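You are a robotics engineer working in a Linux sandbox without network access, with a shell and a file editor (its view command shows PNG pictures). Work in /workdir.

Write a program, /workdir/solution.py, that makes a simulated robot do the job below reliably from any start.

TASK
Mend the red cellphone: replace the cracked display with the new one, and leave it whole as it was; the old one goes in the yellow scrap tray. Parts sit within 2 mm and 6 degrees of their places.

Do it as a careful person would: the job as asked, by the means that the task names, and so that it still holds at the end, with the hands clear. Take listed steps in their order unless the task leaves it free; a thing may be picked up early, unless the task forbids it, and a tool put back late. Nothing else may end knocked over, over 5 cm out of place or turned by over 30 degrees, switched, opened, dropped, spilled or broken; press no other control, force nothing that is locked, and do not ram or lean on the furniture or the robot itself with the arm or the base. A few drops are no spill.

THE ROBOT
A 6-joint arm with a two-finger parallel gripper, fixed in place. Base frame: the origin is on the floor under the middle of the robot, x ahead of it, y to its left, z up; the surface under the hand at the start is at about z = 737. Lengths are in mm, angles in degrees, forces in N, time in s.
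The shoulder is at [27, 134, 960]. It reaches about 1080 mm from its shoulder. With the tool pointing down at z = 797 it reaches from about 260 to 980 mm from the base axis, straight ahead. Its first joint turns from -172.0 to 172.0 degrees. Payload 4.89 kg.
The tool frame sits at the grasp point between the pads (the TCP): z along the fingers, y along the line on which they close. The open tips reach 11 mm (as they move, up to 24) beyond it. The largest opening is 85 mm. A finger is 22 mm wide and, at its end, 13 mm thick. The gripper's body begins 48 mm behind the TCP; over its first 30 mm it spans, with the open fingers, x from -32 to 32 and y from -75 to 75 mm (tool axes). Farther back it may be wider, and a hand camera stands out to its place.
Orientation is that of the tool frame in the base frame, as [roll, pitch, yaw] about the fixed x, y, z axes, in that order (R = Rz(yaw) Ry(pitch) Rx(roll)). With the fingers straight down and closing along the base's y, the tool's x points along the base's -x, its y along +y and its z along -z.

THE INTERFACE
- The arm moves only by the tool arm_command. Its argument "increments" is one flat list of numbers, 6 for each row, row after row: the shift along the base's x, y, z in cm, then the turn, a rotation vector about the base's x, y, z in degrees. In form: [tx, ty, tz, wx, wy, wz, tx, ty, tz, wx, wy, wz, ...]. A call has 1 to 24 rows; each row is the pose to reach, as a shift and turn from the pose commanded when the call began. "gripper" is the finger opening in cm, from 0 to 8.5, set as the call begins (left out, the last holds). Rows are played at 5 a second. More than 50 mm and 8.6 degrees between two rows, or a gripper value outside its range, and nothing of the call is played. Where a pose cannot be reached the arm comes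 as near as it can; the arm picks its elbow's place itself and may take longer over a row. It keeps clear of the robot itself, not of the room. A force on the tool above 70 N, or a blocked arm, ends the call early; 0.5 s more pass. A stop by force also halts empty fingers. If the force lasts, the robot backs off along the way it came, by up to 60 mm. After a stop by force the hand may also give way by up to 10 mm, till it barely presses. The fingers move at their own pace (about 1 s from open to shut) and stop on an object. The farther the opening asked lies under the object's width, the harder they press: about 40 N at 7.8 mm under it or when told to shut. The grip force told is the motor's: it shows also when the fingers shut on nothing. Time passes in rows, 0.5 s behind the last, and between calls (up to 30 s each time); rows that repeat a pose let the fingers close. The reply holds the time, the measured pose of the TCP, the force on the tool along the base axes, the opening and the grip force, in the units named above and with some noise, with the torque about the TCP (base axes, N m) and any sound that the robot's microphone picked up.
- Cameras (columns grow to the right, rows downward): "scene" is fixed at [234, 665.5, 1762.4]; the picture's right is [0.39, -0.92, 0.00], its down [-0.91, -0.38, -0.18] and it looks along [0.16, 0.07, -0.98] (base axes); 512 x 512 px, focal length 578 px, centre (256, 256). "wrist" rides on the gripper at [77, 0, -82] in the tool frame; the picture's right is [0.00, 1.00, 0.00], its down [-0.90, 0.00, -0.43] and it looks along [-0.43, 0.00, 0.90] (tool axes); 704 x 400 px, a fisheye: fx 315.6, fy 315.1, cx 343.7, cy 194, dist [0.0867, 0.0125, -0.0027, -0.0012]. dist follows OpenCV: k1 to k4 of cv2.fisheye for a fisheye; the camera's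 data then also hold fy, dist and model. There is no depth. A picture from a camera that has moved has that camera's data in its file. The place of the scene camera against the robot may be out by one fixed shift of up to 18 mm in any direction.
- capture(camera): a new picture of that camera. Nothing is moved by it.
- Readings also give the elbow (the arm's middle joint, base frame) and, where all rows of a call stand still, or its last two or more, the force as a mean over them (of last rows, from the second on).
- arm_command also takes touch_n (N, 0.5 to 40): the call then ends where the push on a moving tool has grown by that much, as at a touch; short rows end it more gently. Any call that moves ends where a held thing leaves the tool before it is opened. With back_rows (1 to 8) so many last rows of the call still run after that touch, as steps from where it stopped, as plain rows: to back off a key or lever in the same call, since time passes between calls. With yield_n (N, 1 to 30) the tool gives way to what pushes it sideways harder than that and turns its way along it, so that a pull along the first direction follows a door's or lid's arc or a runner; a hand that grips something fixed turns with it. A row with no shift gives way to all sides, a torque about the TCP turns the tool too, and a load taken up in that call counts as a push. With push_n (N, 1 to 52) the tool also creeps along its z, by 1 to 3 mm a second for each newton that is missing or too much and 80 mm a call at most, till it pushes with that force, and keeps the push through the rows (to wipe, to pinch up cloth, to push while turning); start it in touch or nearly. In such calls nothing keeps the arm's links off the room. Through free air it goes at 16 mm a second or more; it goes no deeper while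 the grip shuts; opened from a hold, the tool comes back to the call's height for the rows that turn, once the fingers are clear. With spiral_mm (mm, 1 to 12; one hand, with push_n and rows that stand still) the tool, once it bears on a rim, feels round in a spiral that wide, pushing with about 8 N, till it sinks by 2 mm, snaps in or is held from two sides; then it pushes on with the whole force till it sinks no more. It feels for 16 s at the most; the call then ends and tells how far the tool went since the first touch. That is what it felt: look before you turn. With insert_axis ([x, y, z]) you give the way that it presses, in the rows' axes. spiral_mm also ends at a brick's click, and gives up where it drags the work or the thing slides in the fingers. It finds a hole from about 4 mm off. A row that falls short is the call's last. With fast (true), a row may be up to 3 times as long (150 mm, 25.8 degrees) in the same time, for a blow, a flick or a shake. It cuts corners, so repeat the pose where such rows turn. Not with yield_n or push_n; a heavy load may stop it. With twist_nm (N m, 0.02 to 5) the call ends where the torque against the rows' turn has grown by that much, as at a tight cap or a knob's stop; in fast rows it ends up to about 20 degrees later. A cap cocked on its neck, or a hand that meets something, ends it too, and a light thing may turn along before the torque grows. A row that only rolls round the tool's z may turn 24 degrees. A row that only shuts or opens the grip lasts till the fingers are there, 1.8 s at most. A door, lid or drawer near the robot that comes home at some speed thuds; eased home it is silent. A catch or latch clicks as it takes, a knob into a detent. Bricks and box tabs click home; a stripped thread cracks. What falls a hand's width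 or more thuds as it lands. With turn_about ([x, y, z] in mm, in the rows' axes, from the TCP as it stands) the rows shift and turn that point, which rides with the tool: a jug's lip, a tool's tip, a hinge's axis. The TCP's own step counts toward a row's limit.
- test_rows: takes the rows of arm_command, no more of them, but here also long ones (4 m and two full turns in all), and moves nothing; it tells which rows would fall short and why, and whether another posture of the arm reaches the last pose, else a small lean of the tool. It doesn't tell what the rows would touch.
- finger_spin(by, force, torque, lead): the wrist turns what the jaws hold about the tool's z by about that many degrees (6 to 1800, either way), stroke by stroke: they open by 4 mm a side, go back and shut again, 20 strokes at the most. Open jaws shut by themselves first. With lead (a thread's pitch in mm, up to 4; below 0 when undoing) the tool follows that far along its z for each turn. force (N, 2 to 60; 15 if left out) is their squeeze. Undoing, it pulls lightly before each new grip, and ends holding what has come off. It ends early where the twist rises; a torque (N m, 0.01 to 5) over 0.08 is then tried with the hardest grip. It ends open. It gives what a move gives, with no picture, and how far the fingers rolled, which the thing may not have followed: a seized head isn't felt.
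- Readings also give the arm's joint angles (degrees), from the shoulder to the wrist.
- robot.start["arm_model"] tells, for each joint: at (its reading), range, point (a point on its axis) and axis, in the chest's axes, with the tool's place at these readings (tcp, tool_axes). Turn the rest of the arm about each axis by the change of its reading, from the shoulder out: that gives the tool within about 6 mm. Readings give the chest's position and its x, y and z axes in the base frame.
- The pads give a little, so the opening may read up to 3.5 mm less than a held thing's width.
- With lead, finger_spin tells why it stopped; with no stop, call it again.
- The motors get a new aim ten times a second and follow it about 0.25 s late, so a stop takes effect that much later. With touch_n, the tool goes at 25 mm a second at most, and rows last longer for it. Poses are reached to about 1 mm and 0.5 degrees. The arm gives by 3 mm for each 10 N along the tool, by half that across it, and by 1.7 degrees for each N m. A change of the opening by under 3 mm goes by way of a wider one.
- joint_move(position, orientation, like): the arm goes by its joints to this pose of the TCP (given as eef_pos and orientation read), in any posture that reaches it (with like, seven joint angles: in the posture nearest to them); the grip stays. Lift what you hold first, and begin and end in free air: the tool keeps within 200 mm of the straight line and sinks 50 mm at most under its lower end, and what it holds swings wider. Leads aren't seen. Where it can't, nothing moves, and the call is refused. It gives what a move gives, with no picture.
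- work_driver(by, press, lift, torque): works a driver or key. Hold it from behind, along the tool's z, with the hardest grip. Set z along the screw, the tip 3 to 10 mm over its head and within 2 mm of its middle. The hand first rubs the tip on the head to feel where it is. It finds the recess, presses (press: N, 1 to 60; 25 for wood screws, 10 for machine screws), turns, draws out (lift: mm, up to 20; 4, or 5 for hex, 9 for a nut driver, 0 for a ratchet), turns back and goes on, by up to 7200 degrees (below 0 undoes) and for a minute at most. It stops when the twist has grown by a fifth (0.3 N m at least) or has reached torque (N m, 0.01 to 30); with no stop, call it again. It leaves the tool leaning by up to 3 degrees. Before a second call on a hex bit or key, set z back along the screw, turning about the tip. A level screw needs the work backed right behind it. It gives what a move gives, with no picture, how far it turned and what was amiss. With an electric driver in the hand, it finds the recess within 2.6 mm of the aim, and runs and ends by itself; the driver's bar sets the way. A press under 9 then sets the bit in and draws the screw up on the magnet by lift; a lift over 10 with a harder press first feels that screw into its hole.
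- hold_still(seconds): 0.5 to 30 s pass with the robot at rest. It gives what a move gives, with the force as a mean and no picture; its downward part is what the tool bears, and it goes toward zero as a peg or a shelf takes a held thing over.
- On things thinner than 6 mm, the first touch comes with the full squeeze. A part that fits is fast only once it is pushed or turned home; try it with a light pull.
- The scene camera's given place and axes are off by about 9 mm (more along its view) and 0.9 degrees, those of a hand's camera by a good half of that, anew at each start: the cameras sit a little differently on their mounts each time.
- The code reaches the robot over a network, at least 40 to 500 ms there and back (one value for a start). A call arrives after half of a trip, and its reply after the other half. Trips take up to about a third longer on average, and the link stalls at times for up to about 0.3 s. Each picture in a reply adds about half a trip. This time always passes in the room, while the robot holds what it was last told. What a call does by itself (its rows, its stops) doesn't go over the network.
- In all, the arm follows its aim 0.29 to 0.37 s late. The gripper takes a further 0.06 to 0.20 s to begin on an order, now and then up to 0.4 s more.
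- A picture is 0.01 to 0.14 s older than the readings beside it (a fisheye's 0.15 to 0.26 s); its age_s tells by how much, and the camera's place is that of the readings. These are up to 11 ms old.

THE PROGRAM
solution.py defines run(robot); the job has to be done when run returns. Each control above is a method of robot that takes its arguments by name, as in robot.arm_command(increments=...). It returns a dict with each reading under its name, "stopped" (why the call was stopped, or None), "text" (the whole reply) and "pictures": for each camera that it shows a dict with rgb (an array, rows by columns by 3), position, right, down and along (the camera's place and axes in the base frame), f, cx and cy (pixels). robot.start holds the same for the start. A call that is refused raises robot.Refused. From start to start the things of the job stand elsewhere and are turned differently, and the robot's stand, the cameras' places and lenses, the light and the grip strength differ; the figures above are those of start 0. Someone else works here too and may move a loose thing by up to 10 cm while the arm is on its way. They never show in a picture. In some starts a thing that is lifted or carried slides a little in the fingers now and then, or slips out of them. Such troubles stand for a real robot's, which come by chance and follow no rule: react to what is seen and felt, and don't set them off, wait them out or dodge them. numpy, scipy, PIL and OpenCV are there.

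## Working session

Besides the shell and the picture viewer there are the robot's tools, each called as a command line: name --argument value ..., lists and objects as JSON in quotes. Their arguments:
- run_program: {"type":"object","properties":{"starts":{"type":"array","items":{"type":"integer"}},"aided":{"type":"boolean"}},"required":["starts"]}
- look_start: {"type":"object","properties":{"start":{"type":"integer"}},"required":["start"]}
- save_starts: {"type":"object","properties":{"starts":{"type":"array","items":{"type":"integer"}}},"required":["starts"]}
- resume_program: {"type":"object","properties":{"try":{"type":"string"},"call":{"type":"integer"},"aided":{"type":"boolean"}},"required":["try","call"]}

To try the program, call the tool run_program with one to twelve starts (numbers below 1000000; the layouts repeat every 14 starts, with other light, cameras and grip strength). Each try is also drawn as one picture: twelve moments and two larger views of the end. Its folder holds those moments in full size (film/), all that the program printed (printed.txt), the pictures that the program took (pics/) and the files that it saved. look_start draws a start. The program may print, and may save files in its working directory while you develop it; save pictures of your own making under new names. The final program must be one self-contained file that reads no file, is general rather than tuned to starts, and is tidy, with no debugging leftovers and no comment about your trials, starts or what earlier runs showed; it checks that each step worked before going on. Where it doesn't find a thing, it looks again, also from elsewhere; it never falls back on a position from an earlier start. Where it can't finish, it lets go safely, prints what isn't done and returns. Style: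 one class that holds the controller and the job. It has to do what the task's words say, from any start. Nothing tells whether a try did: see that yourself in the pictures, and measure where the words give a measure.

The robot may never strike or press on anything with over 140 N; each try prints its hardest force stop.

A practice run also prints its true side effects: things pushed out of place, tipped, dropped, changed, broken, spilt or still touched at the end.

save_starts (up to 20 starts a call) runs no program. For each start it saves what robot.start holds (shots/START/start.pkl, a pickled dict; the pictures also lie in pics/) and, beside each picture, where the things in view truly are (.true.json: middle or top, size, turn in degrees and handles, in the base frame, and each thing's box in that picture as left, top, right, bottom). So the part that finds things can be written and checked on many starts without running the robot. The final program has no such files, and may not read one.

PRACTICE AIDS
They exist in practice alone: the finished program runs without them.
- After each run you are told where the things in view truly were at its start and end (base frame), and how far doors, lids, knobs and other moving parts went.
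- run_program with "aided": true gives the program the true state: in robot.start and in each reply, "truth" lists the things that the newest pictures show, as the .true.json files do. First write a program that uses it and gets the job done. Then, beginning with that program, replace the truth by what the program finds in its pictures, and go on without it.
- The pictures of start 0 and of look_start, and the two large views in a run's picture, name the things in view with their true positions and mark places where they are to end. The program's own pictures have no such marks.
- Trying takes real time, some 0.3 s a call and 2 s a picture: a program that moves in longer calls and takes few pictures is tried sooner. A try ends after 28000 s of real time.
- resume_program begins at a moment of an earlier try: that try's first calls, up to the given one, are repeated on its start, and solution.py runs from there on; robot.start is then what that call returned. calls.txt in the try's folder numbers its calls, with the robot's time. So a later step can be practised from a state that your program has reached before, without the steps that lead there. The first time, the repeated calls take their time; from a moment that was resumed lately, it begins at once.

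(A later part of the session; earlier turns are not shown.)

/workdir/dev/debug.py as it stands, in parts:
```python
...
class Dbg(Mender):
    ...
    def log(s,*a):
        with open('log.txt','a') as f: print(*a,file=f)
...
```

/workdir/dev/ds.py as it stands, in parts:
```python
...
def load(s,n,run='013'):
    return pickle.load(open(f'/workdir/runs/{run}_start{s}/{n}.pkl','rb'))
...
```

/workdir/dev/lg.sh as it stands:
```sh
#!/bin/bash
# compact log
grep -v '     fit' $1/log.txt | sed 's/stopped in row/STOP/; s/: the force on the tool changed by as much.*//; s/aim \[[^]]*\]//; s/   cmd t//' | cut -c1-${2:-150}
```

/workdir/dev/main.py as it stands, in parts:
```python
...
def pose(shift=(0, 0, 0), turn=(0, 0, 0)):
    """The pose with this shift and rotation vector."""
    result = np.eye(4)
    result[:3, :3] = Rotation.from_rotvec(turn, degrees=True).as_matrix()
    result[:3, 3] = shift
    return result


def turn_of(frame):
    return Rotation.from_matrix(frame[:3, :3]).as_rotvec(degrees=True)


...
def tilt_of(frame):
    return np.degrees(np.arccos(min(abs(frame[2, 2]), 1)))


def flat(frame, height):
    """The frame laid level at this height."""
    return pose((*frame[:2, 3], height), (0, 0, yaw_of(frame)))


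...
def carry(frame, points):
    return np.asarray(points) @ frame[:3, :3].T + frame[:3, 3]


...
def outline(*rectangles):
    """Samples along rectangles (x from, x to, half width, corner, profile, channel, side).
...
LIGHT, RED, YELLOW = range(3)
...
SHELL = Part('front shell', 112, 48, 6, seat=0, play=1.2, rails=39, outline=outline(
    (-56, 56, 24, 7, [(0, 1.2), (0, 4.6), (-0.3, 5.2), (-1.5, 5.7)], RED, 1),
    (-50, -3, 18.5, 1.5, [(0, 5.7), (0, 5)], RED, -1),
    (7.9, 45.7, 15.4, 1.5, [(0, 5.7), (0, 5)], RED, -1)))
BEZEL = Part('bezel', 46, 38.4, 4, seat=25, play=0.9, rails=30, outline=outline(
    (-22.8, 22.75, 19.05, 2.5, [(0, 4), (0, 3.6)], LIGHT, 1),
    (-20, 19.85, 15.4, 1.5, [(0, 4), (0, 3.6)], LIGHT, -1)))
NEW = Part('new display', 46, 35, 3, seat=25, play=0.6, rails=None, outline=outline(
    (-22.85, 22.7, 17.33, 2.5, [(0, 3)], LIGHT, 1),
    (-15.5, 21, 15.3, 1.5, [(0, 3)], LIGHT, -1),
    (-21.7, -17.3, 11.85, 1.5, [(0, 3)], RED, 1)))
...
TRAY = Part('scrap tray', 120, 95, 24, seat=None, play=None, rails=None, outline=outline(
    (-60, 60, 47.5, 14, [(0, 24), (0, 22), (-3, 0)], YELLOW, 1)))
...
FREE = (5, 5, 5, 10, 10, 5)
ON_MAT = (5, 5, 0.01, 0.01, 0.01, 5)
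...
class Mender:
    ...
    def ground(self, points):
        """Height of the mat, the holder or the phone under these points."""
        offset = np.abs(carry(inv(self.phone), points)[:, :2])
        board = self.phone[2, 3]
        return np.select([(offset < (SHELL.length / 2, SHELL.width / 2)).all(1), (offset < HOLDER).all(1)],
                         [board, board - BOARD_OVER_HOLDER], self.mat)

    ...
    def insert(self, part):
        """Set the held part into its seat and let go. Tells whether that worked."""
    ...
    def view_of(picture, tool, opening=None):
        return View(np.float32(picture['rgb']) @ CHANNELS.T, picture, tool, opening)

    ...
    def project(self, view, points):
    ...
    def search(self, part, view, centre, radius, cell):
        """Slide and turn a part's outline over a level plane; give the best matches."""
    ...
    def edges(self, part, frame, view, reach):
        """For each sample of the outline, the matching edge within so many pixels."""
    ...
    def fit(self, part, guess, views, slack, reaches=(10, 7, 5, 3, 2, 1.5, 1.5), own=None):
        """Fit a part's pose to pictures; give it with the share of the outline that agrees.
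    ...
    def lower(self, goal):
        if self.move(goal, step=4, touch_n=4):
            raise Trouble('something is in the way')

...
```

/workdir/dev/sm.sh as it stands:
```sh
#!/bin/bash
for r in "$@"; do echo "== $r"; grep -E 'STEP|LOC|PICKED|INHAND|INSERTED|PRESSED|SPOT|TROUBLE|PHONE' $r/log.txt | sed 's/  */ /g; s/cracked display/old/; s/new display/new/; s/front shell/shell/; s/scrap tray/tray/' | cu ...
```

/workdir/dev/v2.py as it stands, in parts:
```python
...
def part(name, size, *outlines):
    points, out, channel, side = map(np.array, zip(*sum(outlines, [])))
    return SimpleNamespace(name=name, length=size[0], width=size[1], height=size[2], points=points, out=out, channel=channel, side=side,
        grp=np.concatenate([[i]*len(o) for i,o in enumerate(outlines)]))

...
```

```bash
cd /workdir; python - <<'EOF'
import pickle,numpy as np
for s in (0,1,2,3,9,11):
    d=pickle.load(open(f'shots/{s}/start.pkl','rb'))
    m=d['arm_model']
    if s==0: print(m); print(d.keys())
    print(s,d['eef_pos'],d.get('chest position'),d.get('joint angles'),d.get('elbow'))
EOF
cat > solution.py <<'EOF'
import numpy as np
def run(robot):
    print({k:v for k,v in robot.start.items() if k not in('pictures','truth','text')})
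    t=np.array([477.69-455.8, 844.57-809.5, 828.17-795.24])/10
    rows=[[*(t*s),0,0,0] for s in (0.5,1,1,1)]
    print(robot.test_rows(increments=list(np.ravel(rows).astype(float))))
    r=robot.arm_command(increments=list(np.ravel(rows).astype(float)),gripper=8.5)
    print({k:v for k,v in r.items() if k not in('pictures','truth')})
    p=np.array(r['eef_pos'])
    for z in (760,795,830,900,977):
      for ang in (40,50,60,70,80):
        lo,hi=700,1100
        for _ in range(6):
            m=(lo+hi)/2
            g=np.array([m*np.cos(np.radians(ang)),m*np.sin(np.radians(ang)),z])
            q=robot.test_rows(increments=[*map(float,(g-p)/10),0,0,0])
            if _==0 and z==760 and ang==40: print(q)
            if 'short' in q['text'] and 'no row' not in q['text'].lower(): hi=m
            else: lo=m
        print(z,ang,lo,end=' | ')
      print()
EOF
```

```text
{'at': [13.72, -14.01, 0.0, 118.85, 104.84, 90.0, 13.71], 'range': [[-170.0, 170.0], [-95.0, 112.0], [0.0, 0.0], [2.0, 164.0], [-66.0, 273.0], [-170.0, 170.0], [-175.0, 175.0]], 'point': [[60.0, 0.0, 0.0], [27.3, 134.1, 0.0], [27.3, 134.1, 0.0], [-41.6, -17.6, 412.4], [326.5, 72.2, 312.0], [296.4, 195.6, 312.0], [393.5, 219.3, 212.0]], 'axis': [[0.0, 0.0, 1.0], [-0.2371, 0.9715, 0.0], [0.0, 0.0, 0.0], [-0.2371, 0.9715, 0.0], [0.2371, -0.9715, 0.0], [-0.9715, -0.2371, 0.0], [0.0, 0.0, -1.0]], 'slides': [False, False, False, False, False, False, False], 'tcp': [393.5, 219.3, 69.9], 'tool_axes': [[-1.0, 0.0, 0.0], [0.0, 1.0, 0.0], [0.0, 0.0, -1.0]]}
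dict_keys(['stopped', 'text', 'clock', 'eef_pos', 'orientation', 'force', 'torque', 'opening', 'finger_force', 'joint angles', 'elbow', 'chest position', 'chest axes', 'pictures', 'arm_model'])
0 [393.5, 219.3, 1030.1] [-0.2, -0.1, 959.8] [13.7, -14.0, 0.0, 118.8, 104.8, 90.0, 13.7] [-41.8, -17.4, 1369.9]
1 [405.9, 304.9, 1016.5] [-0.1, 0.0, 960.0] [24.5, -4.1, 0.0, 112.7, 108.6, 90.0, 24.4] [28.0, -5.8, 1386.6]
2 [62.8, 531.2, 1046.6] [0.1, -0.0, 960.0] [75.0, 4.5, 0.0, 99.5, 104.0, 90.0, 75.0] [61.7, 32.1, 1382.5]
3 [-57.1, 427.9, 1073.1] [0.1, -0.1, 960.0] [87.7, -8.7, 0.0, 108.2, 99.6, 90.0, 87.7] [49.3, -66.3, 1381.3]
9 [462.3, 360.2, 1062.3] [-0.2, 0.0, 960.1] [27.5, 5.3, 0.0, 96.3, 101.6, 90.0, 27.5] [93.6, 22.6, 1380.4]
11 [157.4, 466.3, 1079.6] [0.1, -0.1, 960.0] [61.9, -4.0, 0.0, 103.2, 99.2, 90.0, 61.9] [41.4, -23.4, 1382.1]
```

resume_program --try "runs/017_start16" --call 50 --aided true

```text
start 16: the program ran to its end; ended at 112 s after 152 calls; force stops 0; side effects: none; picture: runs/018_start16/film.png
truly, at the start (base frame, mm): keypad middle [323.0, 700.0, 762.0], turned -90.0 degrees; new display middle [325.0, 808.0, 744.0], turned -53.0 degrees; cellphone body middle [350.0, 700.0, 756.0], turned -90.0 degrees; display bezel middle [375.0, 700.0, 761.0], turned -90.0 degrees; red front shell middle [350.0, 700.0, 762.0], turned -90.0 degrees; cracked display middle [375.0, 700.0, 761.0], turned -90.0 degrees; scrap top [403.0, 580.0, 741.0], turned -106.0 degrees; pink cloth middle [534.0, 363.0, 752.0]; orange cloth middle [349.0, 309.0, 749.0]; yellow scrap tray middle [403.0, 580.0, 749.0], turned -106.0 degrees; yellow neck ring middle [552.0, 193.0, 740.0], turned -90.0 degrees; mist pump middle [555.0, 115.0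, 749.0], turned 174.0 degrees
truly, at the end (base frame, mm): keypad middle [323.0, 700.0, 762.0], turned -90.0 degrees; new display middle [325.0, 808.0, 744.0], turned -53.0 degrees; cellphone body middle [350.0, 700.0, 756.0], turned -90.0 degrees; display bezel middle [375.0, 700.0, 761.0], turned -90.0 degrees; red front shell middle [456.0, 810.0, 740.0], turned -90.0 degrees; cracked display middle [375.0, 700.0, 761.0], turned -90.0 degrees; scrap top [403.0, 580.0, 741.0], turned -106.0 degrees; yellow scrap tray middle [403.0, 580.0, 749.0], turned -106.0 degrees; leaflet middle [765.0, 719.0, 868.0], turned -88.0 degrees
0 mm and 0.0 degrees)\njoints allow a turn about the tool's z of: [120.0, -230.0]\nchest position: [-0.1, 0.1, 960.1]\nchest axes: [[1.0, 0.0, 0.0], [0.0, 1.0, 0.0], [0.0, 0.0, 1.0]]", 'clock': 81.5, 'eef_pos': [465.7, 827.5, 812.0], 'orientation': [179.9, 0.0, -179.7], 'force': [0.2, -0.4, 0.0], 'torque': [-0.02, -0.01, -0.03], 'opening': 85.0, 'finger_force': 0.2, 'joint angles': [55.5, 82.7, 0.0, 1.4, 84.2, 90.0, 55.2], 'elbow': [291.9, 350.9, 1012.3], 'out of reach, approached as far as the arm can': 'row 2 (row 2: joint 3 at its end (1 is at the shoulder); short by 26.0 mm and 0.0 degrees)', "joints allow a turn about the tool's z of": [120.0, -230.0], 'chest position': [-0.1, 0.1, 960.1], 'chest axes': [[1.0, 0.0, 0.0], [0.0, 1.0, 0.0], [0.0, 0.0, 1.0]]}
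{'stopped': None, 'text': 'every row is in reach', 'every row is in reach': '', 'truth': [{'name': 'keypad', 'centre': [323.0, 700.0, 762.0], 'size': [39.0, 51.0, 6.0], 'yaw': -90.0, 'tilt': 0, 'foot_top_z': [759.0, 765.0]}, {'name': 'new display', 'centre': [325.0, 808.0, 744.0], 'size': [35.0, 46.0, 3.0], 'yaw': -53.0, 'tilt': 19, 'foot_top_z': [737.0, 751.0]}, {'name': 'cellphone body', 'centre': [350.0, 700.0, 756.0], 'size': [48.0, 112.0, 10.0], 'yaw': -90.0, 'tilt': 0, 'foot_top_z': [751.0, 761.0]}, {'name': 'display bezel', 'centre': [375.0, 700.0, 761.0], 'size': [38.0, 46.0, 4.0], 'yaw': -90.0, 'tilt': 0, 'foot_top_z': [759.0, 763.0]}, {'name': 'red front shell', 'centre': [456.0, 810.0, 740.0], 'size': [48.0, 112.0, 6.0], 'yaw': -90.0, 'tilt': 0, 'foot_top_z': [737.0, 743.0]}, {'name': 'cracked display', 'centre': [375.0, 700.0, 761.0], 'size': [35.0, 46.0, 3.0], 'yaw': -90.0, 'tilt': 0, 'foot_top_z': [759.0, 762.0]}, {'name': 'scrap', 'top': [403.0, 580.0, 741.0], 'size': [114.0, 89.0], 'yaw': -106.0}, {'name': 'yellow scrap tray', 'centre': [403.0, 580.0, 749.0], 'size': [120.0, 95.0, 24.0], 'yaw': -106.0, 'tilt': 0, 'foot_top_z': [737.0, 761.0]}, {'name': 'leaflet', 'centre': [765.0, 719.0, 868.0], 'size': [420.0, 193.0, 265.0], 'yaw': -88.0, 'tilt': 0, 'foot_top_z': [735.0, 1000.0]}], 'pictures': {}}
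760 40 968.75 | 760 50 962.5 | 760 60 956.25 | 760 70 943.75 | 760 80 937.5 | 
795 40 968.75 | 795 50 962.5 | 795 60 950.0 | 795 70 943.75 | 795 80 931.25 | 
830 40 962.5 | 830 50 956.25 | 830 60 950.0 | 830 70 937.5 | 830 80 931.25 | 
900 40 950.0 | 900 50 943.75 | 900 60 937.5 | 900 70 925.0 | 900 80 918.75 | 
977 40 931.25 | 977 50 925.0 | 977 60 912.5 | 977 70 906.25 | 977 80 893.75 |
```

```bash
cd /workdir; dev/sm.sh runs/017_start17 runs/017_start18 | grep -v STEP; dev/lg.sh runs/017_start17 125 | sed -n '/PICK cracked/,/LOC scrap/p' | cut -c1-125
```

```text
== runs/017_start17
 PHONE [349.95 699.95 758.78 0. 0. -0. ] vision z 758.09
 LOC tray [345.97 564.56 736.78 -0. 0. -96.09] q0.60 41.9
 LOC new [324.85 829.32 743.1 -0.4 18.12 0.35] q0.89 51.2
 LOC shell [350.01 700.15 758.32 -0.37 -0.49 0.08] q0.95 55.0
 PICKED False
 SPOT shell [453.95 809.95 736.78 0. 0. -0. ]
 INHAND shell True [-0.81 0.36 -0.27 -0. 0.29 -0.1 ] [ 0.14 0.36 22.49]
 LOC shell [453.26 808.84 736.78 -0. 0. 0.06] q0.97 83.0
 LOC bezel [375.14 700.17 758.13 0.61 -0.35 0.23] q0.85 86.6
 TROUBLE something is in the way
 LOC bezel [373.39 700.43 759.03 -0.66 0.48 -0.02] q0.93 93.5
 TROUBLE the fingers did not get down beside the bezel
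 LOC bezel [373.47 700.29 758.73 -0.77 0.3 0.03] q0.90 108.1
 PICKED True
 SPOT bezel [483.95 699.95 736.78 0. 0. -0. ]
 INHAND bezel False [0. 0. 0. 0. 0. 0.] [-7.82 0. 23.29]
 LOC bezel [485.15 700.25 736.78 -0. 0. -0.42] q0.97 139.7
 LOC tray [346.36 564.49 736.78 -0. -0. -96.13] q0.50 145.1
 LOC old [374.6 700.56 758.02 -0.55 -0.78 0.06] q0.97 150.7
 PICKED True
 LOC tray [346.53 564.32 736.78 -0. 0. -96.19] q0.51 180.7
 LOC old [348.53 564.38 739.53 -0.66 -0.73 -6.41] q1.00 186.3
 LOC new [325.37 828.77 741.67 -0.74 17.16 0.27] q0.81 191.1
 PICKED True
 SPOT new [243.95 733.95 736.78 0. 0. -0. ]
 INHAND new True [-0.66 0.37 1.24 0.03 0.21 -0.11] [ 0.17 0.37 20.8 ]
 LOC new [244.11 733.32 736.78 0. -0. 0.32] q0.98 224.7
 PICKED True
 INHAND new True [ 0.42 0.32 -0.34 -0.03 -0. 0.05] [ 0.63 0.32 23.86]
 INSERTED True False
 LOC new [374.87 700.52 758.05 -0.47 -0.99 0.05] q0.94 260.3
 LOC bezel [485.24 700.35 736.78 -0. 0. -0.28] q0.96 264.1
 PICKED True
 INHAND bezel True [ 0.13 0.24 -0.22 -0.02 0.33 -0.01] [-1.4 0.24 23.13]
 INSERTED True True
 LOC bezel [374.87 700.22 758.32 0.48 -0.04 -0.21] q0.85 301.3
 LOC shell [453.27 808.63 736.78 -0. 0. -0.04] q0.98 305.3
 PICKED True
 INHAND shell True [-0.47 0.38 -0.04 -0.05 0.47 -0.06] [ 0.68 0.38 21.86]
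 INSERTED True True
 LOC shell [349.89 699.98 758.38 -0.34 -0.35 0.01] q0.99 355.9
 LOC tray [346.39 564.56 736.78 -0. 0. -96.14] q0.60 361.2
 LOC old [343.08 534.68 739.67 -0.61 -0.64 -11.16] q0.97 368.1
== runs/017_start18
 PHONE [350.14 699.9 759.13 0. 0. -0.21] vision z 764.98
 LOC tray [492.26 608.69 737.13 0. 0. 92.26] q0.53 40.6
 LOC new [312.61 843.52 741.17 -14.01 -1.77 -10.23] q0.96 48.5
 LOC shell [350.07 699.87 759.02 -0.17 -0.07 -0.21] q0.99 52.0
 PICKED False
 SPOT shell [349.71 585.9 737.13 0. 0. -0.21]
 INHAND shell True [-0.4 -0.09 -0.31 -0.03 -0.07 0.03] [ 0.5 -0.09 22.38]
 LOC shell [349.44 585.61 737.13 0. 0. -0.15] q0.99 79.0
 LOC bezel [375.7 699.45 757.6 1.49 -0.81 0.05] q0.80 83.0
 PICKED True
 SPOT bezel [412.52 801.67 737.13 0. 0. -0.21]
 INHAND bezel True [ 0.35 -0.07 -1.05 -0.05 -0.54 -0.01] [-0.58 -0.07 23.62]
 LOC bezel [411.54 801.82 737.13 -0. 0. -0.71] q0.96 113.1
 LOC tray [492.47 608.48 737.13 -0. -0. 92.18] q0.51 118.6
 LOC old [375.24 699.54 757.82 -0.43 -0.94 -0.25] q0.99 124.2
 PICKED True
 LOC tray [492.16 608.63 737.13 0. 0. 92.13] q0.50 156.1
 LOC old [492.1 608.17 740.51 0.12 0.01 1.85] q1.00 161.7
 LOC new [312.78 843.43 741.16 -14.39 -1.74 -10.21] q0.93 166.4
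 PICKED False
 SPOT new [246.33 752.29 737.13 0. 0. -0.21]
 INHAND new True [ 0.11 0.19 -0.31 -6.71 0.06 -0.1 ] [-17.34 -0.11 18.14]
 SPOT new [246.01 666.29 737.13 0. 0. -0.21]
 INHAND new True [ 0.01 -0.08 -0.02 -0.44 0.12 -0.14] [-17.26 -0.13 18.15]
 SPOT new [253.69 580.26 737.13 0. 0. -0.21]
 INHAND new True [ 0. 0.02 -0.01 -0.1 0.12 -0.09] [-17.27 -0.13 18.16]
 LOC new [254.19 579.44 737.13 -0. 0. -0.32] q1.00 240.2
 PICKED True
 INHAND new True [-0.17 -0.06 -0.4 0.07 -0.21 -0.14] [-0.06 -0.06 23.26]
 INSERTED True False
 LOC new [375.24 699.92 758.65 -0.08 -0.53 -0.59] q0.99 279.2
 LOC bezel [411.46 801.73 737.13 0. 0. -0.07] q0.97 283.1
 PICKED True
 INHAND bezel True [ 0.42 -0.07 -0.29 -0.03 -0.16 -0.04] [-0.58 -0.07 22.85]
 INSERTED True False
 LOC bezel [375.28 699.85 759.71 0.08 0.12 -0.61] q0.92 312.3
 PRESSED True
 LOC bezel [375.33 699.88 758.26 -0.04 -0.73 -0.46] q0.97 323.9
 LOC shell [349.45 585.88 737.13 0. 0. -0.26] q0.99 327.3
 PICKED True
 INHAND shell True [ 0.02 -0.1 -1.21 -0.05 0.9 -0.18] [ 0.14 -0.1 22.48]
 INSERTED True True
 LOC shell [350.2 699.73 758.62 -0. -0.26 -0.3 ] q1.00 387.8
 LOC tray [492.37 608.6 737.13 -0. -0. 92.16] q0.58 393.4
 LOC old [492.42 608.17 740.03 -0.31 -0.66 1.93] q1.00 398.9
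 PICK cracked display
 152.2 n 3 p [375.4, 698.7, 793.2] o [-179.9, -0.1, -179.7]  F [-0.6, -0.4, 0.1] op 40.2 0.0   
 153.5 n 3 p [375.8, 699.9, 788.2] o [-179.9, -0.1, -179.8]  F [-0.1, 0.2, -0.1] op 40.2 0.1 T  
 154.6 n 2 p [375.6, 699.9, 789.5] o [-179.9, -0.1, -179.8]  F [0.4, 0.1, -0.1] op 40.2 0.0   
 157.7 n 14 p [373.4, 699.8, 781.3] o [-179.9, -0.1, -179.8]  F [0.5, 0.3, 0.3] op 40.2 0.3 T STOP 12
 159.4 n 3 p [373.2, 699.9, 781.9] o [-180.0, -0.1, -179.8]  F [0.01, 0.24, 1.87] op 34.6 18.2   
 161.1 n 5 p [375.2, 699.5, 795.3] o [-180.0, -0.1, -179.7]  F [0.4, 0.7, -1.0] op 34.6 18.0 T  
 PICKED True
 163.6 n 9 p [368.6, 563.4, 808.5] o [179.8, 0.0, 173.7]  F [-0.1, 0.6, -1.1] op 34.6 18.0   
  PIC 31 [('new d', [325.0, 829.0, 745.0], -90.0, 18), ('displ', [485.0, 700.0, 739.0], -90.0, 0), ('red f', [453.0, 809.0, 7
 165.1 n 3 p [348.2, 563.8, 794.5] o [179.8, 0.0, 173.7]  F [-0.5, -0.5, 0.9] op 34.6 17.7   
 166.3 n 2 p [347.5, 564.8, 795.5] o [179.8, 0.0, 173.7]  F [-0.2, 0.3, -0.5] op 34.6 18.4   
 168.4 n 7 p [347.5, 564.9, 771.5] o [179.8, 0.0, 173.7]  F [0.6, -0.4, 0.1] op 34.6 18.5 T  
 171.3 n 18 p [346.9, 564.6, 764.1] o [179.8, 0.0, 173.7]  F [-0.2, 0.2, 0.6] op 34.6 17.4 T STOP 11
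 172.8 n 3 p [346.9, 564.6, 764.1] o [179.8, 0.0, 173.7]  F [-0.01, -0.03, -0.21] op 40.4 0.1   
 174.3 n 4 p [347.0, 564.5, 777.8] o [179.8, 0.0, 173.7]  F [-0.2, 0.4, 0.0] op 40.4 0.1   
 175.4 n 2 p [346.8, 564.4, 795.1] o [179.8, 0.0, 173.7]  F [0.4, -0.5, 0.2] op 40.4 0.1   
 179.1 n 15 p [314.0, 588.6, 849.8] o [-179.8, 0.0, -96.1]  F [-0.16, -0.14, -0.12] op 85.1 0.0   
  PIC 32 [('new d', [325.0, 829.0, 745.0], -90.0, 18), ('displ', [485.0, 700.0, 739.0], -90.0, 0), ('red f', [453.0, 809.0, 7
 180.7 n 4 p [385.8, 581.9, 849.2] o [-179.8, 0.0, -96.1]  F [0.61, -0.06, -0.34] op 85.1 0.0   
  PIC 33 [('new d', [325.0, 829.0, 745.0], -90.0, 18), ('displ', [485.0, 700.0, 739.0], -90.0, 0), ('red f', [453.0, 809.0, 7
 LOC scrap tray [346.53 564.32 736.78  -0.     0.   -96.19] q0.51 180.7
```

```bash
cd /workdir; dev/lg.sh runs/017_start18 135 | sed -n '/STEP fit the new/,/PICKED True/p' | cut -c1-135 | head -48; ls runs/017_start18 | head -3
```

```text
STEP fit the new display 161.7 cpu 7
 164.7 n 11 p [340.4, 875.2, 799.8] o [-179.9, -0.1, 169.9]  F [-0.63, 0.0, 0.68] op 84.9 0.1   
  PIC 32 [('new d', [312.0, 844.0, 743.0], -100.0, 14), ('displ', [412.0, 802.0, 739.0], -90.0, 0), ('red f', [350.0, 586.0, 740.0], -9
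 166.4 n 4 p [327.9, 808.0, 801.2] o [-179.9, -0.1, 169.9]  F [0.3, -0.39, -0.45] op 84.9 0.1   
  PIC 33 [('new d', [312.0, 844.0, 743.0], -100.0, 14), ('displ', [412.0, 802.0, 739.0], -90.0, 0), ('red f', [350.0, 586.0, 740.0], -9
 LOC new display [312.78 843.43 741.16 -14.39  -1.74 -10.21] q0.93 166.4
 PICK new display
 167.5 n 1 p [327.7, 808.0, 810.0] o [-179.9, -0.1, 169.9]  F [0.7, -0.6, -1.0] op 84.9 0.1   
 170.4 n 15 p [316.9, 837.0, 809.2] o [-178.0, -10.0, -126.0]  F [0.2, -0.2, -0.8] op 54.1 0.1   
 171.4 n 5 p [315.7, 835.3, 809.2] o [-177.8, -10.4, -123.1]  F [0.7, 0.4, 0.3] op 54.1 0.2   
 172.3 n 5 p [315.5, 834.2, 809.2] o [-177.8, -10.6, -119.9]  F [-0.4, 0.4, -1.2] op 54.1 0.0   
 173.5 n 5 p [315.1, 832.8, 808.9] o [-177.6, -11.0, -115.8]  F [-0.4, 0.4, 0.6] op 54.1 0.1   
 174.6 n 4 p [313.4, 831.7, 808.7] o [-177.6, -11.4, -111.9]  F [-0.2, 0.8, 0.0] op 54.1 0.0   
 175.8 n 3 p [313.5, 831.2, 808.4] o [-177.1, -11.5, -109.1]  F [0.3, 0.5, -0.4] op 54.1 0.0   
 176.7 n 3 p [312.1, 830.4, 808.4] o [-177.0, -12.0, -107.2]  F [-0.1, 0.7, -0.3] op 54.1 0.1   
 177.8 n 3 p [311.9, 829.8, 807.6] o [-177.0, -12.2, -104.8]  F [0.9, -1.0, -0.4] op 54.1 0.1   
 178.8 n 3 p [311.7, 828.7, 807.6] o [-177.0, -12.3, -103.8]  F [0.5, -0.5, 0.4] op 54.1 0.1   
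 179.7 n 3 p [311.6, 828.8, 808.2] o [-177.0, -12.5, -103.2]  F [0.0, 0.7, 0.8] op 54.1 0.1   
 180.9 n 3 p [310.6, 828.9, 807.7] o [-177.0, -12.6, -102.7]  F [0.2, -0.3, 1.0] op 54.1 0.1   
 184.0 n 12 p [310.6, 816.6, 765.6] o [-177.0, -14.3, -100.6]  F [-0.4, -0.2, 0.8] op 54.1 0.2 T  
 185.7 n 6 p [310.1, 828.2, 765.9] o [-176.9, -14.0, -100.6]  F [0.1, -0.8, 0.1] op 54.1 0.1   
 186.9 n 3 p [309.4, 829.4, 766.8] o [-176.9, -13.7, -100.6]  F [0.0, 0.5, -0.2] op 54.1 0.0   
 188.0 n 3 p [310.3, 829.9, 767.6] o [-176.9, -13.5, -100.5]  F [0.5, 0.2, -0.5] op 54.1 0.1   
 189.2 n 3 p [309.9, 831.7, 767.0] o [-176.9, -13.1, -100.5]  F [-0.1, 0.0, 0.4] op 54.1 0.0   
 190.1 n 2 p [310.0, 831.8, 767.1] o [-176.9, -13.1, -100.5]  F [-0.1, -1.0, -0.2] op 54.1 0.0   
 191.2 n 3 p [310.0, 831.8, 767.0] o [-176.9, -13.1, -100.5]  F [-0.1, -0.4, 0.0] op 54.1 0.0   
 192.4 n 3 p [309.7, 830.6, 766.9] o [-176.9, -13.5, -100.5]  F [1.2, -0.4, -0.1] op 54.1 0.0   
 193.5 n 3 p [309.9, 831.2, 768.2] o [-176.8, -13.3, -100.5]  F [0.1, -0.9, 0.3] op 54.1 0.1   
 194.7 n 3 p [310.0, 832.6, 767.1] o [-176.8, -13.0, -100.5]  F [0.1, 0.0, 0.4] op 54.1 0.0   
 195.6 n 2 p [310.0, 832.6, 767.2] o [-176.8, -13.0, -100.5]  F [0.5, 0.7, -0.1] op 54.1 0.2   
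 198.4 n 11 p [309.2, 831.2, 760.9] o [-176.9, -13.0, -100.5]  F [1.1, -0.6, -0.3] op 54.1 0.1 T STOP 11
 200.7 n 3 p [308.8, 831.2, 762.3] o [-176.8, -12.9, -100.4]  F [-2.13, 0.55, 2.2] op 45.9 17.6   
 202.4 n 5 p [309.7, 831.2, 775.1] o [-176.5, -12.9, -100.5]  F [0.4, 0.0, 0.6] op 45.9 17.3 T  
 PICKED False
 SPOT new display [246.33 752.29 737.13   0.     0.    -0.21]
 204.1 n 4 p [308.1, 830.0, 808.4] o [-176.5, -12.8, -100.5]  F [0.4, 0.1, 0.7] op 45.9 17.0   
 206.5 n 8 p [246.5, 736.0, 795.0] o [-179.9, -0.3, -90.3]  F [-0.7, -0.3, 0.2] op 45.9 16.4   
 208.0 n 4 p [245.9, 734.7, 784.6] o [-179.9, 0.1, -90.3]  F [-0.2, 0.8, -0.6] op 45.9 16.9 T  
  PIC 34 [('new d', [246.0, 753.0, 768.0], -91.0, 7), ('displ', [412.0, 802.0, 739.0], -90.0, 0), ('red f', [350.0, 586.0, 740.0], -90.
  INHAND new display True [ 0.11  0.19 -0.31 -6.71  0.06 -0.1 ] [-17.34  -0.11  18.14]
 209.3 n 2 p [246.8, 732.6, 783.5] o [-179.8, 6.7, -90.3]  F [-0.4, -0.5, 0.1] op 45.9 17.5   
 210.9 n 7 p [246.3, 733.7, 773.4] o [-179.9, 6.7, -90.3]  F [-2.2, 0.8, 0.0] op 45.9 17.3 T STOP 5
 SPOT new display [246.01 666.29 737.13   0.     0.    -0.21]
 212.3 n 3 p [246.6, 733.5, 802.4] o [-179.8, 6.7, -90.3]  F [-0.9, -0.8, -0.6] op 45.9 16.9   
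 214.2 n 6 p [245.9, 645.7, 803.2] o [-179.9, 6.4, -89.8]  F [-0.9, 0.6, 0.2] op 45.9 17.5   
 216.1 n 6 p [246.1, 646.5, 783.5] o [-179.9, 6.4, -89.8]  F [-0.5, -0.1, -0.2] op 45.9 16.4 T  
  PIC 35 [('new d', [246.0, 666.0, 769.0], -90.0, 1), ('displ', [412.0, 802.0, 739.0], -90.0, 0), ('red f', [350.0, 586.0, 740.0], -90.
  INHAND new display True [ 0.01 -0.08 -0.02 -0.44  0.12 -0.14] [-17.26  -0.13  18.15]
calls.txt
clutter.png
film
```

```bash
cd /workdir; for s in 16 18; do dev/lg.sh runs/017_start$s 135 | sed -n '/INSERT front/,/INSERTED/p' | grep -v 'PIC ' | sed 's/ o \[[^]]*\]//; s/op [0-9. ]*//' | cut -c1-100; done; dev/lg.sh runs/017_start16 135 | sed -n '/INSERT new/,/INSERTED/p' | grep -v 'PIC ' | sed 's/ o \[[^]]*\]//; s/op [0-9. ]*//' | cut -c1-100
```

```text
 INSERT front shell
 385.4 n 3 p [455.3, 807.6, 795.0]  F [0.8, -1.1, 0.9] 
 388.3 n 10 p [349.8, 699.6, 795.0]  F [0.8, 0.1, 0.1] 
 389.5 n 2 p [349.9, 699.5, 794.9]  F [-0.5, -0.1, -0.4] T  
  INHAND front shell True [-0.11  0.08  0.08 -0.04 -0.03 -0.04] [ 0.51  0.08 21.37]
 391.6 n 3 p [349.9, 699.6, 788.5]  F [0.1, 0.7, -0.5] 
 392.9 n 2 p [350.4, 700.9, 785.9]  F [-0.9, -0.4, -0.8] 
 394.1 n 2 p [350.0, 699.6, 785.9]  F [0.5, 0.4, -0.3] 
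 396.9 n 12 p [350.4, 700.1, 780.4]  F [-0.9, -1.9, -1.2] T STOP 10
 398.7 n 3 p [350.0, 700.0, 781.4]  F [-0.23, -0.24, -0.46] 
 400.3 n 4 p [349.9, 700.7, 795.9]  F [-0.5, -0.5, 0.4] 
 INSERTED True True
 INSERT front shell
 341.1 n 3 p [349.7, 586.2, 794.9]  F [0.7, -0.5, -0.1] 
 343.4 n 8 p [350.2, 701.0, 795.4]  F [0.2, -0.5, -0.5] 
 344.6 n 2 p [350.0, 700.8, 794.4]  F [0.1, 0.0, 0.4] T  
  INHAND front shell True [ 0.02 -0.1  -1.21 -0.05  0.9  -0.18] [ 0.14 -0.1  22.48]
 346.1 n 3 p [351.2, 700.8, 787.9]  F [1.2, 0.3, -0.9] 
 347.2 n 2 p [350.9, 699.7, 785.3]  F [0.2, 1.4, -0.3] 
 348.4 n 2 p [350.9, 699.7, 785.4]  F [-0.1, 0.2, -0.4] 
 349.8 n 12 p [350.9, 699.9, 784.1]  F [-0.3, 0.1, -0.3] T STOP 5
 351.4 n 4 p [351.2, 699.6, 783.4]  F [-1.89, 0.4, 0.03] 
 352.9 n 4 p [351.0, 699.9, 782.5]  F [-1.49, 0.54, 0.59] 
 354.5 n 4 p [351.5, 699.8, 782.6]  F [-2.25, 0.54, 0.41] 
 356.0 n 4 p [351.9, 699.6, 782.1]  F [-2.83, 0.23, 1.61] 
 357.5 n 4 p [351.6, 699.7, 782.1]  F [-1.96, 0.2, 2.37] 
 359.1 n 4 p [351.4, 700.4, 782.2]  F [-2.04, -1.42, 2.69] 
 360.7 n 4 p [351.4, 700.5, 782.2]  F [-1.79, -0.96, 2.72] 
 362.2 n 4 p [351.1, 699.8, 782.3]  F [-1.29, 0.37, 2.83] 
 363.8 n 4 p [351.5, 699.7, 782.3]  F [-2.27, 0.17, 3.07] 
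 365.3 n 4 p [351.6, 699.7, 782.3]  F [-2.58, 0.37, 2.84] 
 366.8 n 4 p [351.3, 699.7, 782.5]  F [-1.59, 0.59, 1.15] 
 368.4 n 4 p [351.1, 700.8, 782.5]  F [-1.66, -1.21, 2.02] 
 369.9 n 4 p [351.5, 700.6, 782.4]  F [-2.61, -0.52, 2.75] 
 371.4 n 4 p [351.2, 699.4, 782.2]  F [-1.57, 1.31, 2.87] 
 373.0 n 4 p [351.4, 699.4, 782.2]  F [-2.66, 0.71, 2.87] 
 374.5 n 4 p [351.7, 699.4, 782.3]  F [-2.71, 0.82, 1.26] 
 376.1 n 4 p [351.0, 699.6, 782.3]  F [-1.6, 0.53, 1.32] 
 377.6 n 4 p [350.8, 699.7, 782.1]  F [-1.07, 0.24, 2.02] 
 379.1 n 4 p [350.8, 699.6, 782.1]  F [-0.86, 0.29, 2.15] 
 380.7 n 4 p [350.2, 700.0, 781.5]  F [-4.84, -1.62, 2.37] snap
 383.1 n 3 p [349.8, 700.0, 781.3]  F [0.03, -0.04, 0.08] 
 384.6 n 4 p [351.8, 700.3, 794.8]  F [-0.9, 0.8, -0.3] 
 INSERTED True True
 INSERT new display
 256.5 n 3 p [261.6, 877.5, 796.6]  F [0.0, 0.4, 0.7] 
 259.9 n 13 p [375.9, 700.3, 797.3]  F [0.4, 0.3, -0.5] 
  INHAND new display True [ 0.21  0.06 -0.38  0.01 -0.39 -0.04] [ 0.16  0.06 23.62]
 261.7 n 3 p [375.0, 699.3, 791.0]  F [-0.5, -0.4, 0.0] 
 262.9 n 2 p [375.7, 699.8, 788.4]  F [-0.6, 0.3, -0.5] 
 264.2 n 2 p [375.6, 699.8, 788.3]  F [1.2, -1.4, -0.7] 
 265.4 n 2 p [375.6, 699.8, 788.3]  F [-1.1, -1.1, -0.2] 
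 266.7 n 2 p [375.6, 699.8, 788.3]  F [0.2, -0.3, 0.1] 
 267.9 n 2 p [375.6, 699.8, 788.3]  F [0.1, 1.1, 0.4] 
 269.2 n 2 p [375.7, 700.2, 787.2]  F [-0.4, -0.1, 0.4] 
 271.8 n 12 p [375.3, 699.9, 782.3]  F [0.3, 0.7, 0.3] T STOP 9
 273.4 n 3 p [375.7, 700.4, 782.5]  F [0.1, 0.12, 0.12] 
 275.0 n 4 p [375.4, 699.1, 797.1]  F [0.2, -0.8, 0.1] 
 INSERTED True False
```

```bash
cd /workdir; cat > dev/off.py <<'EOF'
import sys,pickle,re,numpy as np,cv2
sys.path.insert(0,'/workdir/dev')
import main as M
from main import *
np.set_printoptions(precision=2,suppress=True,linewidth=200)
def V(T): return np.r_[T[:3,3],turn_of(T)]
def load(run,i):
    d=pickle.load(open(f'{run}/v{i:03d}.pkl','rb'))
    m=Mender.__new__(Mender); m.mount=d['mount']; m.phone=d['phone']; m.mat=d['mat']; m.tool=d['tool']; m.opening=d['opening']; m.in_hand=d['in_hand']
    return m,m.view_of(d['pic'],d['tool'],d['opening']),d
def locs(run,name):
    """(last pic index, pose) for each LOC of name"""
    out=[];k=0
    for l in open(f'{run}/log.txt'):
        if l.startswith('  PIC '): k=int(l.split()[1])
        if l.startswith(' LOC '+name):
            v=[float(x) for x in re.search(r'\[(.*)\]',l).group(1).split()]
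            out.append((k,pose(v[:3],v[3:])))
    return out
EOF
cat > dev/t20.py <<'EOF'
from off import *
import glob
data=[]
for run in sorted(glob.glob('/workdir/runs/017_start*')):
    for k,T in locs(run,'scrap tray')[:2]:
        m,v1,_=load(run,k); _,v0,_=load(run,k-1); data.append((m,[v0,v1],T))
for d,prof in [(0,[(0,24),(0,22),(-3,0)]),(-0.5,[(0,24),(0,22),(-3,0)]),(-1,[(0,24),(0,22),(-3,0)]),(-0.5,[(0,23),(0,22),(-3,0)]),(0,[(0,22.5),(0,21),(-3,0)]),(0,[(-1,24),(0,22.5),(-3,0)]),(0,[(-1.2,24),(-0.2,22.5),(-5,0)]),(0,[(-1.2,24),(-0.2,22.5),(-8,0)])]:
    P=TRAY._replace(outline=outline((-60-d,60+d,47.5+d,14,prof,YELLOW,1)))
    r=[]
    for m,vs,T in data:
        F,q=m.fit(P,T,vs,FREE); G,q2=m.fit(P,flat(F,m.mat),vs,ON_MAT,(3,2,1.5)); r.append((F[2,3]-m.mat,tilt_of(F),q,q2))
    r=np.array(r); print(d,prof,r.mean(0),r.min(0))
EOF
cd dev; python t20.py
```

```text
0 [(0, 24), (0, 22), (-3, 0)] [-1.59  0.23  0.99  0.67] [-2.01  0.04  0.94  0.5 ]
-0.5 [(0, 24), (0, 22), (-3, 0)] [-0.45  0.45  0.98  0.97] [-0.93  0.04  0.86  0.72]
-1 [(0, 24), (0, 22), (-3, 0)] [0.61 1.89 0.85 0.71] [0.06 0.37 0.77 0.51]
-0.5 [(0, 23), (0, 22), (-3, 0)] [0.55 0.45 0.98 0.97] [0.06 0.05 0.86 0.88]
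0 [(0, 22.5), (0, 21), (-3, 0)] [-0.1   0.22  1.    1.  ] [-0.52  0.02  0.95  0.94]
0 [(-1, 24), (0, 22.5), (-3, 0)] [-0.11  0.22  1.    0.99] [-0.53  0.02  0.97  0.94]
0 [(-1.2, 24), (-0.2, 22.5), (-5, 0)] [0.37 0.21 1.   1.  ] [-0.08  0.07  1.    1.  ]
0 [(-1.2, 24), (-0.2, 22.5), (-8, 0)] [0.37 0.21 1.   1.  ] [-0.08  0.07  1.    1.  ]
```

```bash
cd /workdir/dev; cat > t21.py <<'EOF'
from off import *
import glob
from scipy.optimize import least_squares
def study(part,names,rects):
    data=[]
    for run in sorted(glob.glob('/workdir/runs/017_start*')):
        for name in names:
          for k,T in locs(run,name):
            m,v1,_=load(run,k); _,v0,_=load(run,k-1)
            lev=m.ground(T[None,:3,3])[0]
            if abs(T[2,3]-lev)>1.6 or tilt_of(T)>2.5: continue
            F,q=m.fit(part,T,[v0,v1],FREE)
            data.append((m,[v0,v1],flat(T,lev),[m.edges(part,F,v,1.5) for v in (v0,v1)],F[2,3]-lev,turn_of(inv(flat(F,0))@F)[1],lev-m.mat))
    for on in (0,1):
        print(part.name,'board' if on else 'mat',np.array([d[4:6] for d in data if (d[6]>5)==on]).T)
    n=[len(outline(r).points) for r in rects]; rid=np.repeat(np.arange(len(n)),n); out=part.outline.outward
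    side=np.where(out[:,0]<0,0,np.where(out[:,0]>0,1,2))
    def res(p):
        P=p[:4*len(n)].reshape(-1,4); r=[]
        d=out*P[rid,side][:,None]; d[:,2]=P[rid,3]
        for i,(m,vs,T,es,*_) in enumerate(data):
            x=p[4*len(n)+3*i:][:3]; F=T@pose((x[0],x[1],0),(0,0,x[2]))
            for v,e in zip(vs,es): r.append(np.sum((m.project(v,carry(F,e.points+d))-e.pixels)*e.normals,1)*e.weights)
        r.append([(P[0,0]-P[0,1])*30]); return np.concatenate(r)
    s=least_squares(res,np.zeros(4*len(n)+3*len(data)),loss='soft_l1',f_scale=0.3,max_nfev=12)
    print(part.name,len(data)); print(s.x[:4*len(n)].reshape(-1,4))
study(NEW,['new display','cracked display'],[(-22.85, 22.7, 17.33, 2.5, [(0, 3)], LIGHT, 1),(-15.5, 21, 15.3, 1.5, [(0, 3)], LIGHT, -1),(-21.7, -17.3, 11.85, 1.5, [(0, 3)], RED, 1)])
study(BEZEL,['bezel'],[(-22.8, 22.75, 19.05, 2.5, [(0, 4), (0, 3.6)], LIGHT, 1),(-20, 19.85, 15.4, 1.5, [(0, 4), (0, 3.6)], LIGHT, -1)])
study(SHELL,['front shell'],[(-56, 56, 24, 7, [(0, 1.2), (0, 4.6), (-0.3, 5.2), (-1.5, 5.7)], RED, 1),(-50, -3, 18.5, 1.5, [(0, 5.7), (0, 5)], RED, -1),(7.9, 45.7, 15.4, 1.5, [(0, 5.7), (0, 5)], RED, -1)])
EOF
time python t21.py
```

```text
new display mat [[-0.51 -0.66 -0.95 -0.49 -0.33 -0.77]
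 [-0.56 -0.75 -0.47 -0.37 -0.32 -0.79]]
new display board [[-0.84 -0.89 -0.7  -0.76 -0.49 -1.31 -0.53 -0.76 -0.72 -0.48 -0.16 -0.34]
 [-0.94 -0.51 -0.95 -0.76 -0.53 -0.93 -0.3  -0.75 -0.33 -0.02  0.04 -0.47]]
new display 18
[[ 0.22  0.22  0.14 -1.09]
 [ 0.18 -0.1   0.05 -0.68]
 [ 0.24 -0.27  0.02 -0.67]]
bezel mat [[-0.39 -0.68 -0.92 -0.54 -0.6  -0.87 -0.79 -0.07 -0.78 -0.77 -0.54 -0.17 -0.68]
 [-0.24 -0.16 -0.   -0.01  0.09 -0.41 -0.17  0.16 -0.61 -0.26 -0.17  0.09 -0.35]]
bezel board [[-0.53 -0.14 -0.47 -0.65  0.24 -0.06 -0.46 -1.54  0.59 -0.87 -0.01 -0.21 -1.29 -0.77 -0.22  0.62 -0.15 -0.11  0.45  0.16]
 [-0.15 -0.86 -0.24 -0.37  0.46  0.3  -0.04 -0.82  0.13 -0.74  0.25 -0.53 -1.22 -0.82  0.15  0.17  0.   -0.52 -1.12 -1.27]]
bezel 33
[[ 0.15  0.15  0.21 -0.81]
 [-0.03  0.21  0.04 -0.78]]
front shell mat [[ 0.13 -0.25 -0.57 -0.71 -0.72 -0.44  0.13 -0.3  -0.75 -0.85  0.46 -0.06]
 [ 0.15  0.07 -0.1   0.06 -0.11 -0.01  0.35 -0.1  -0.15  0.06  0.18 -0.09]]
front shell board [[ 0.02 -0.07 -0.42 -0.39 -0.11 -0.5   0.22  0.37 -0.73 -0.22  0.34  0.29]
 [ 0.05 -0.17 -0.46 -0.34 -0.07 -0.25  0.19  0.66 -0.38 -0.05 -0.01 -0.09]]
front shell 24
[[-0.12 -0.12  0.05  0.05]
 [-0.03  0.13  0.1  -0.8 ]
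 [-0.17  0.28  0.04 -0.85]]
real	0m19.264s
user	0m22.787s
sys	0m1.161s
```

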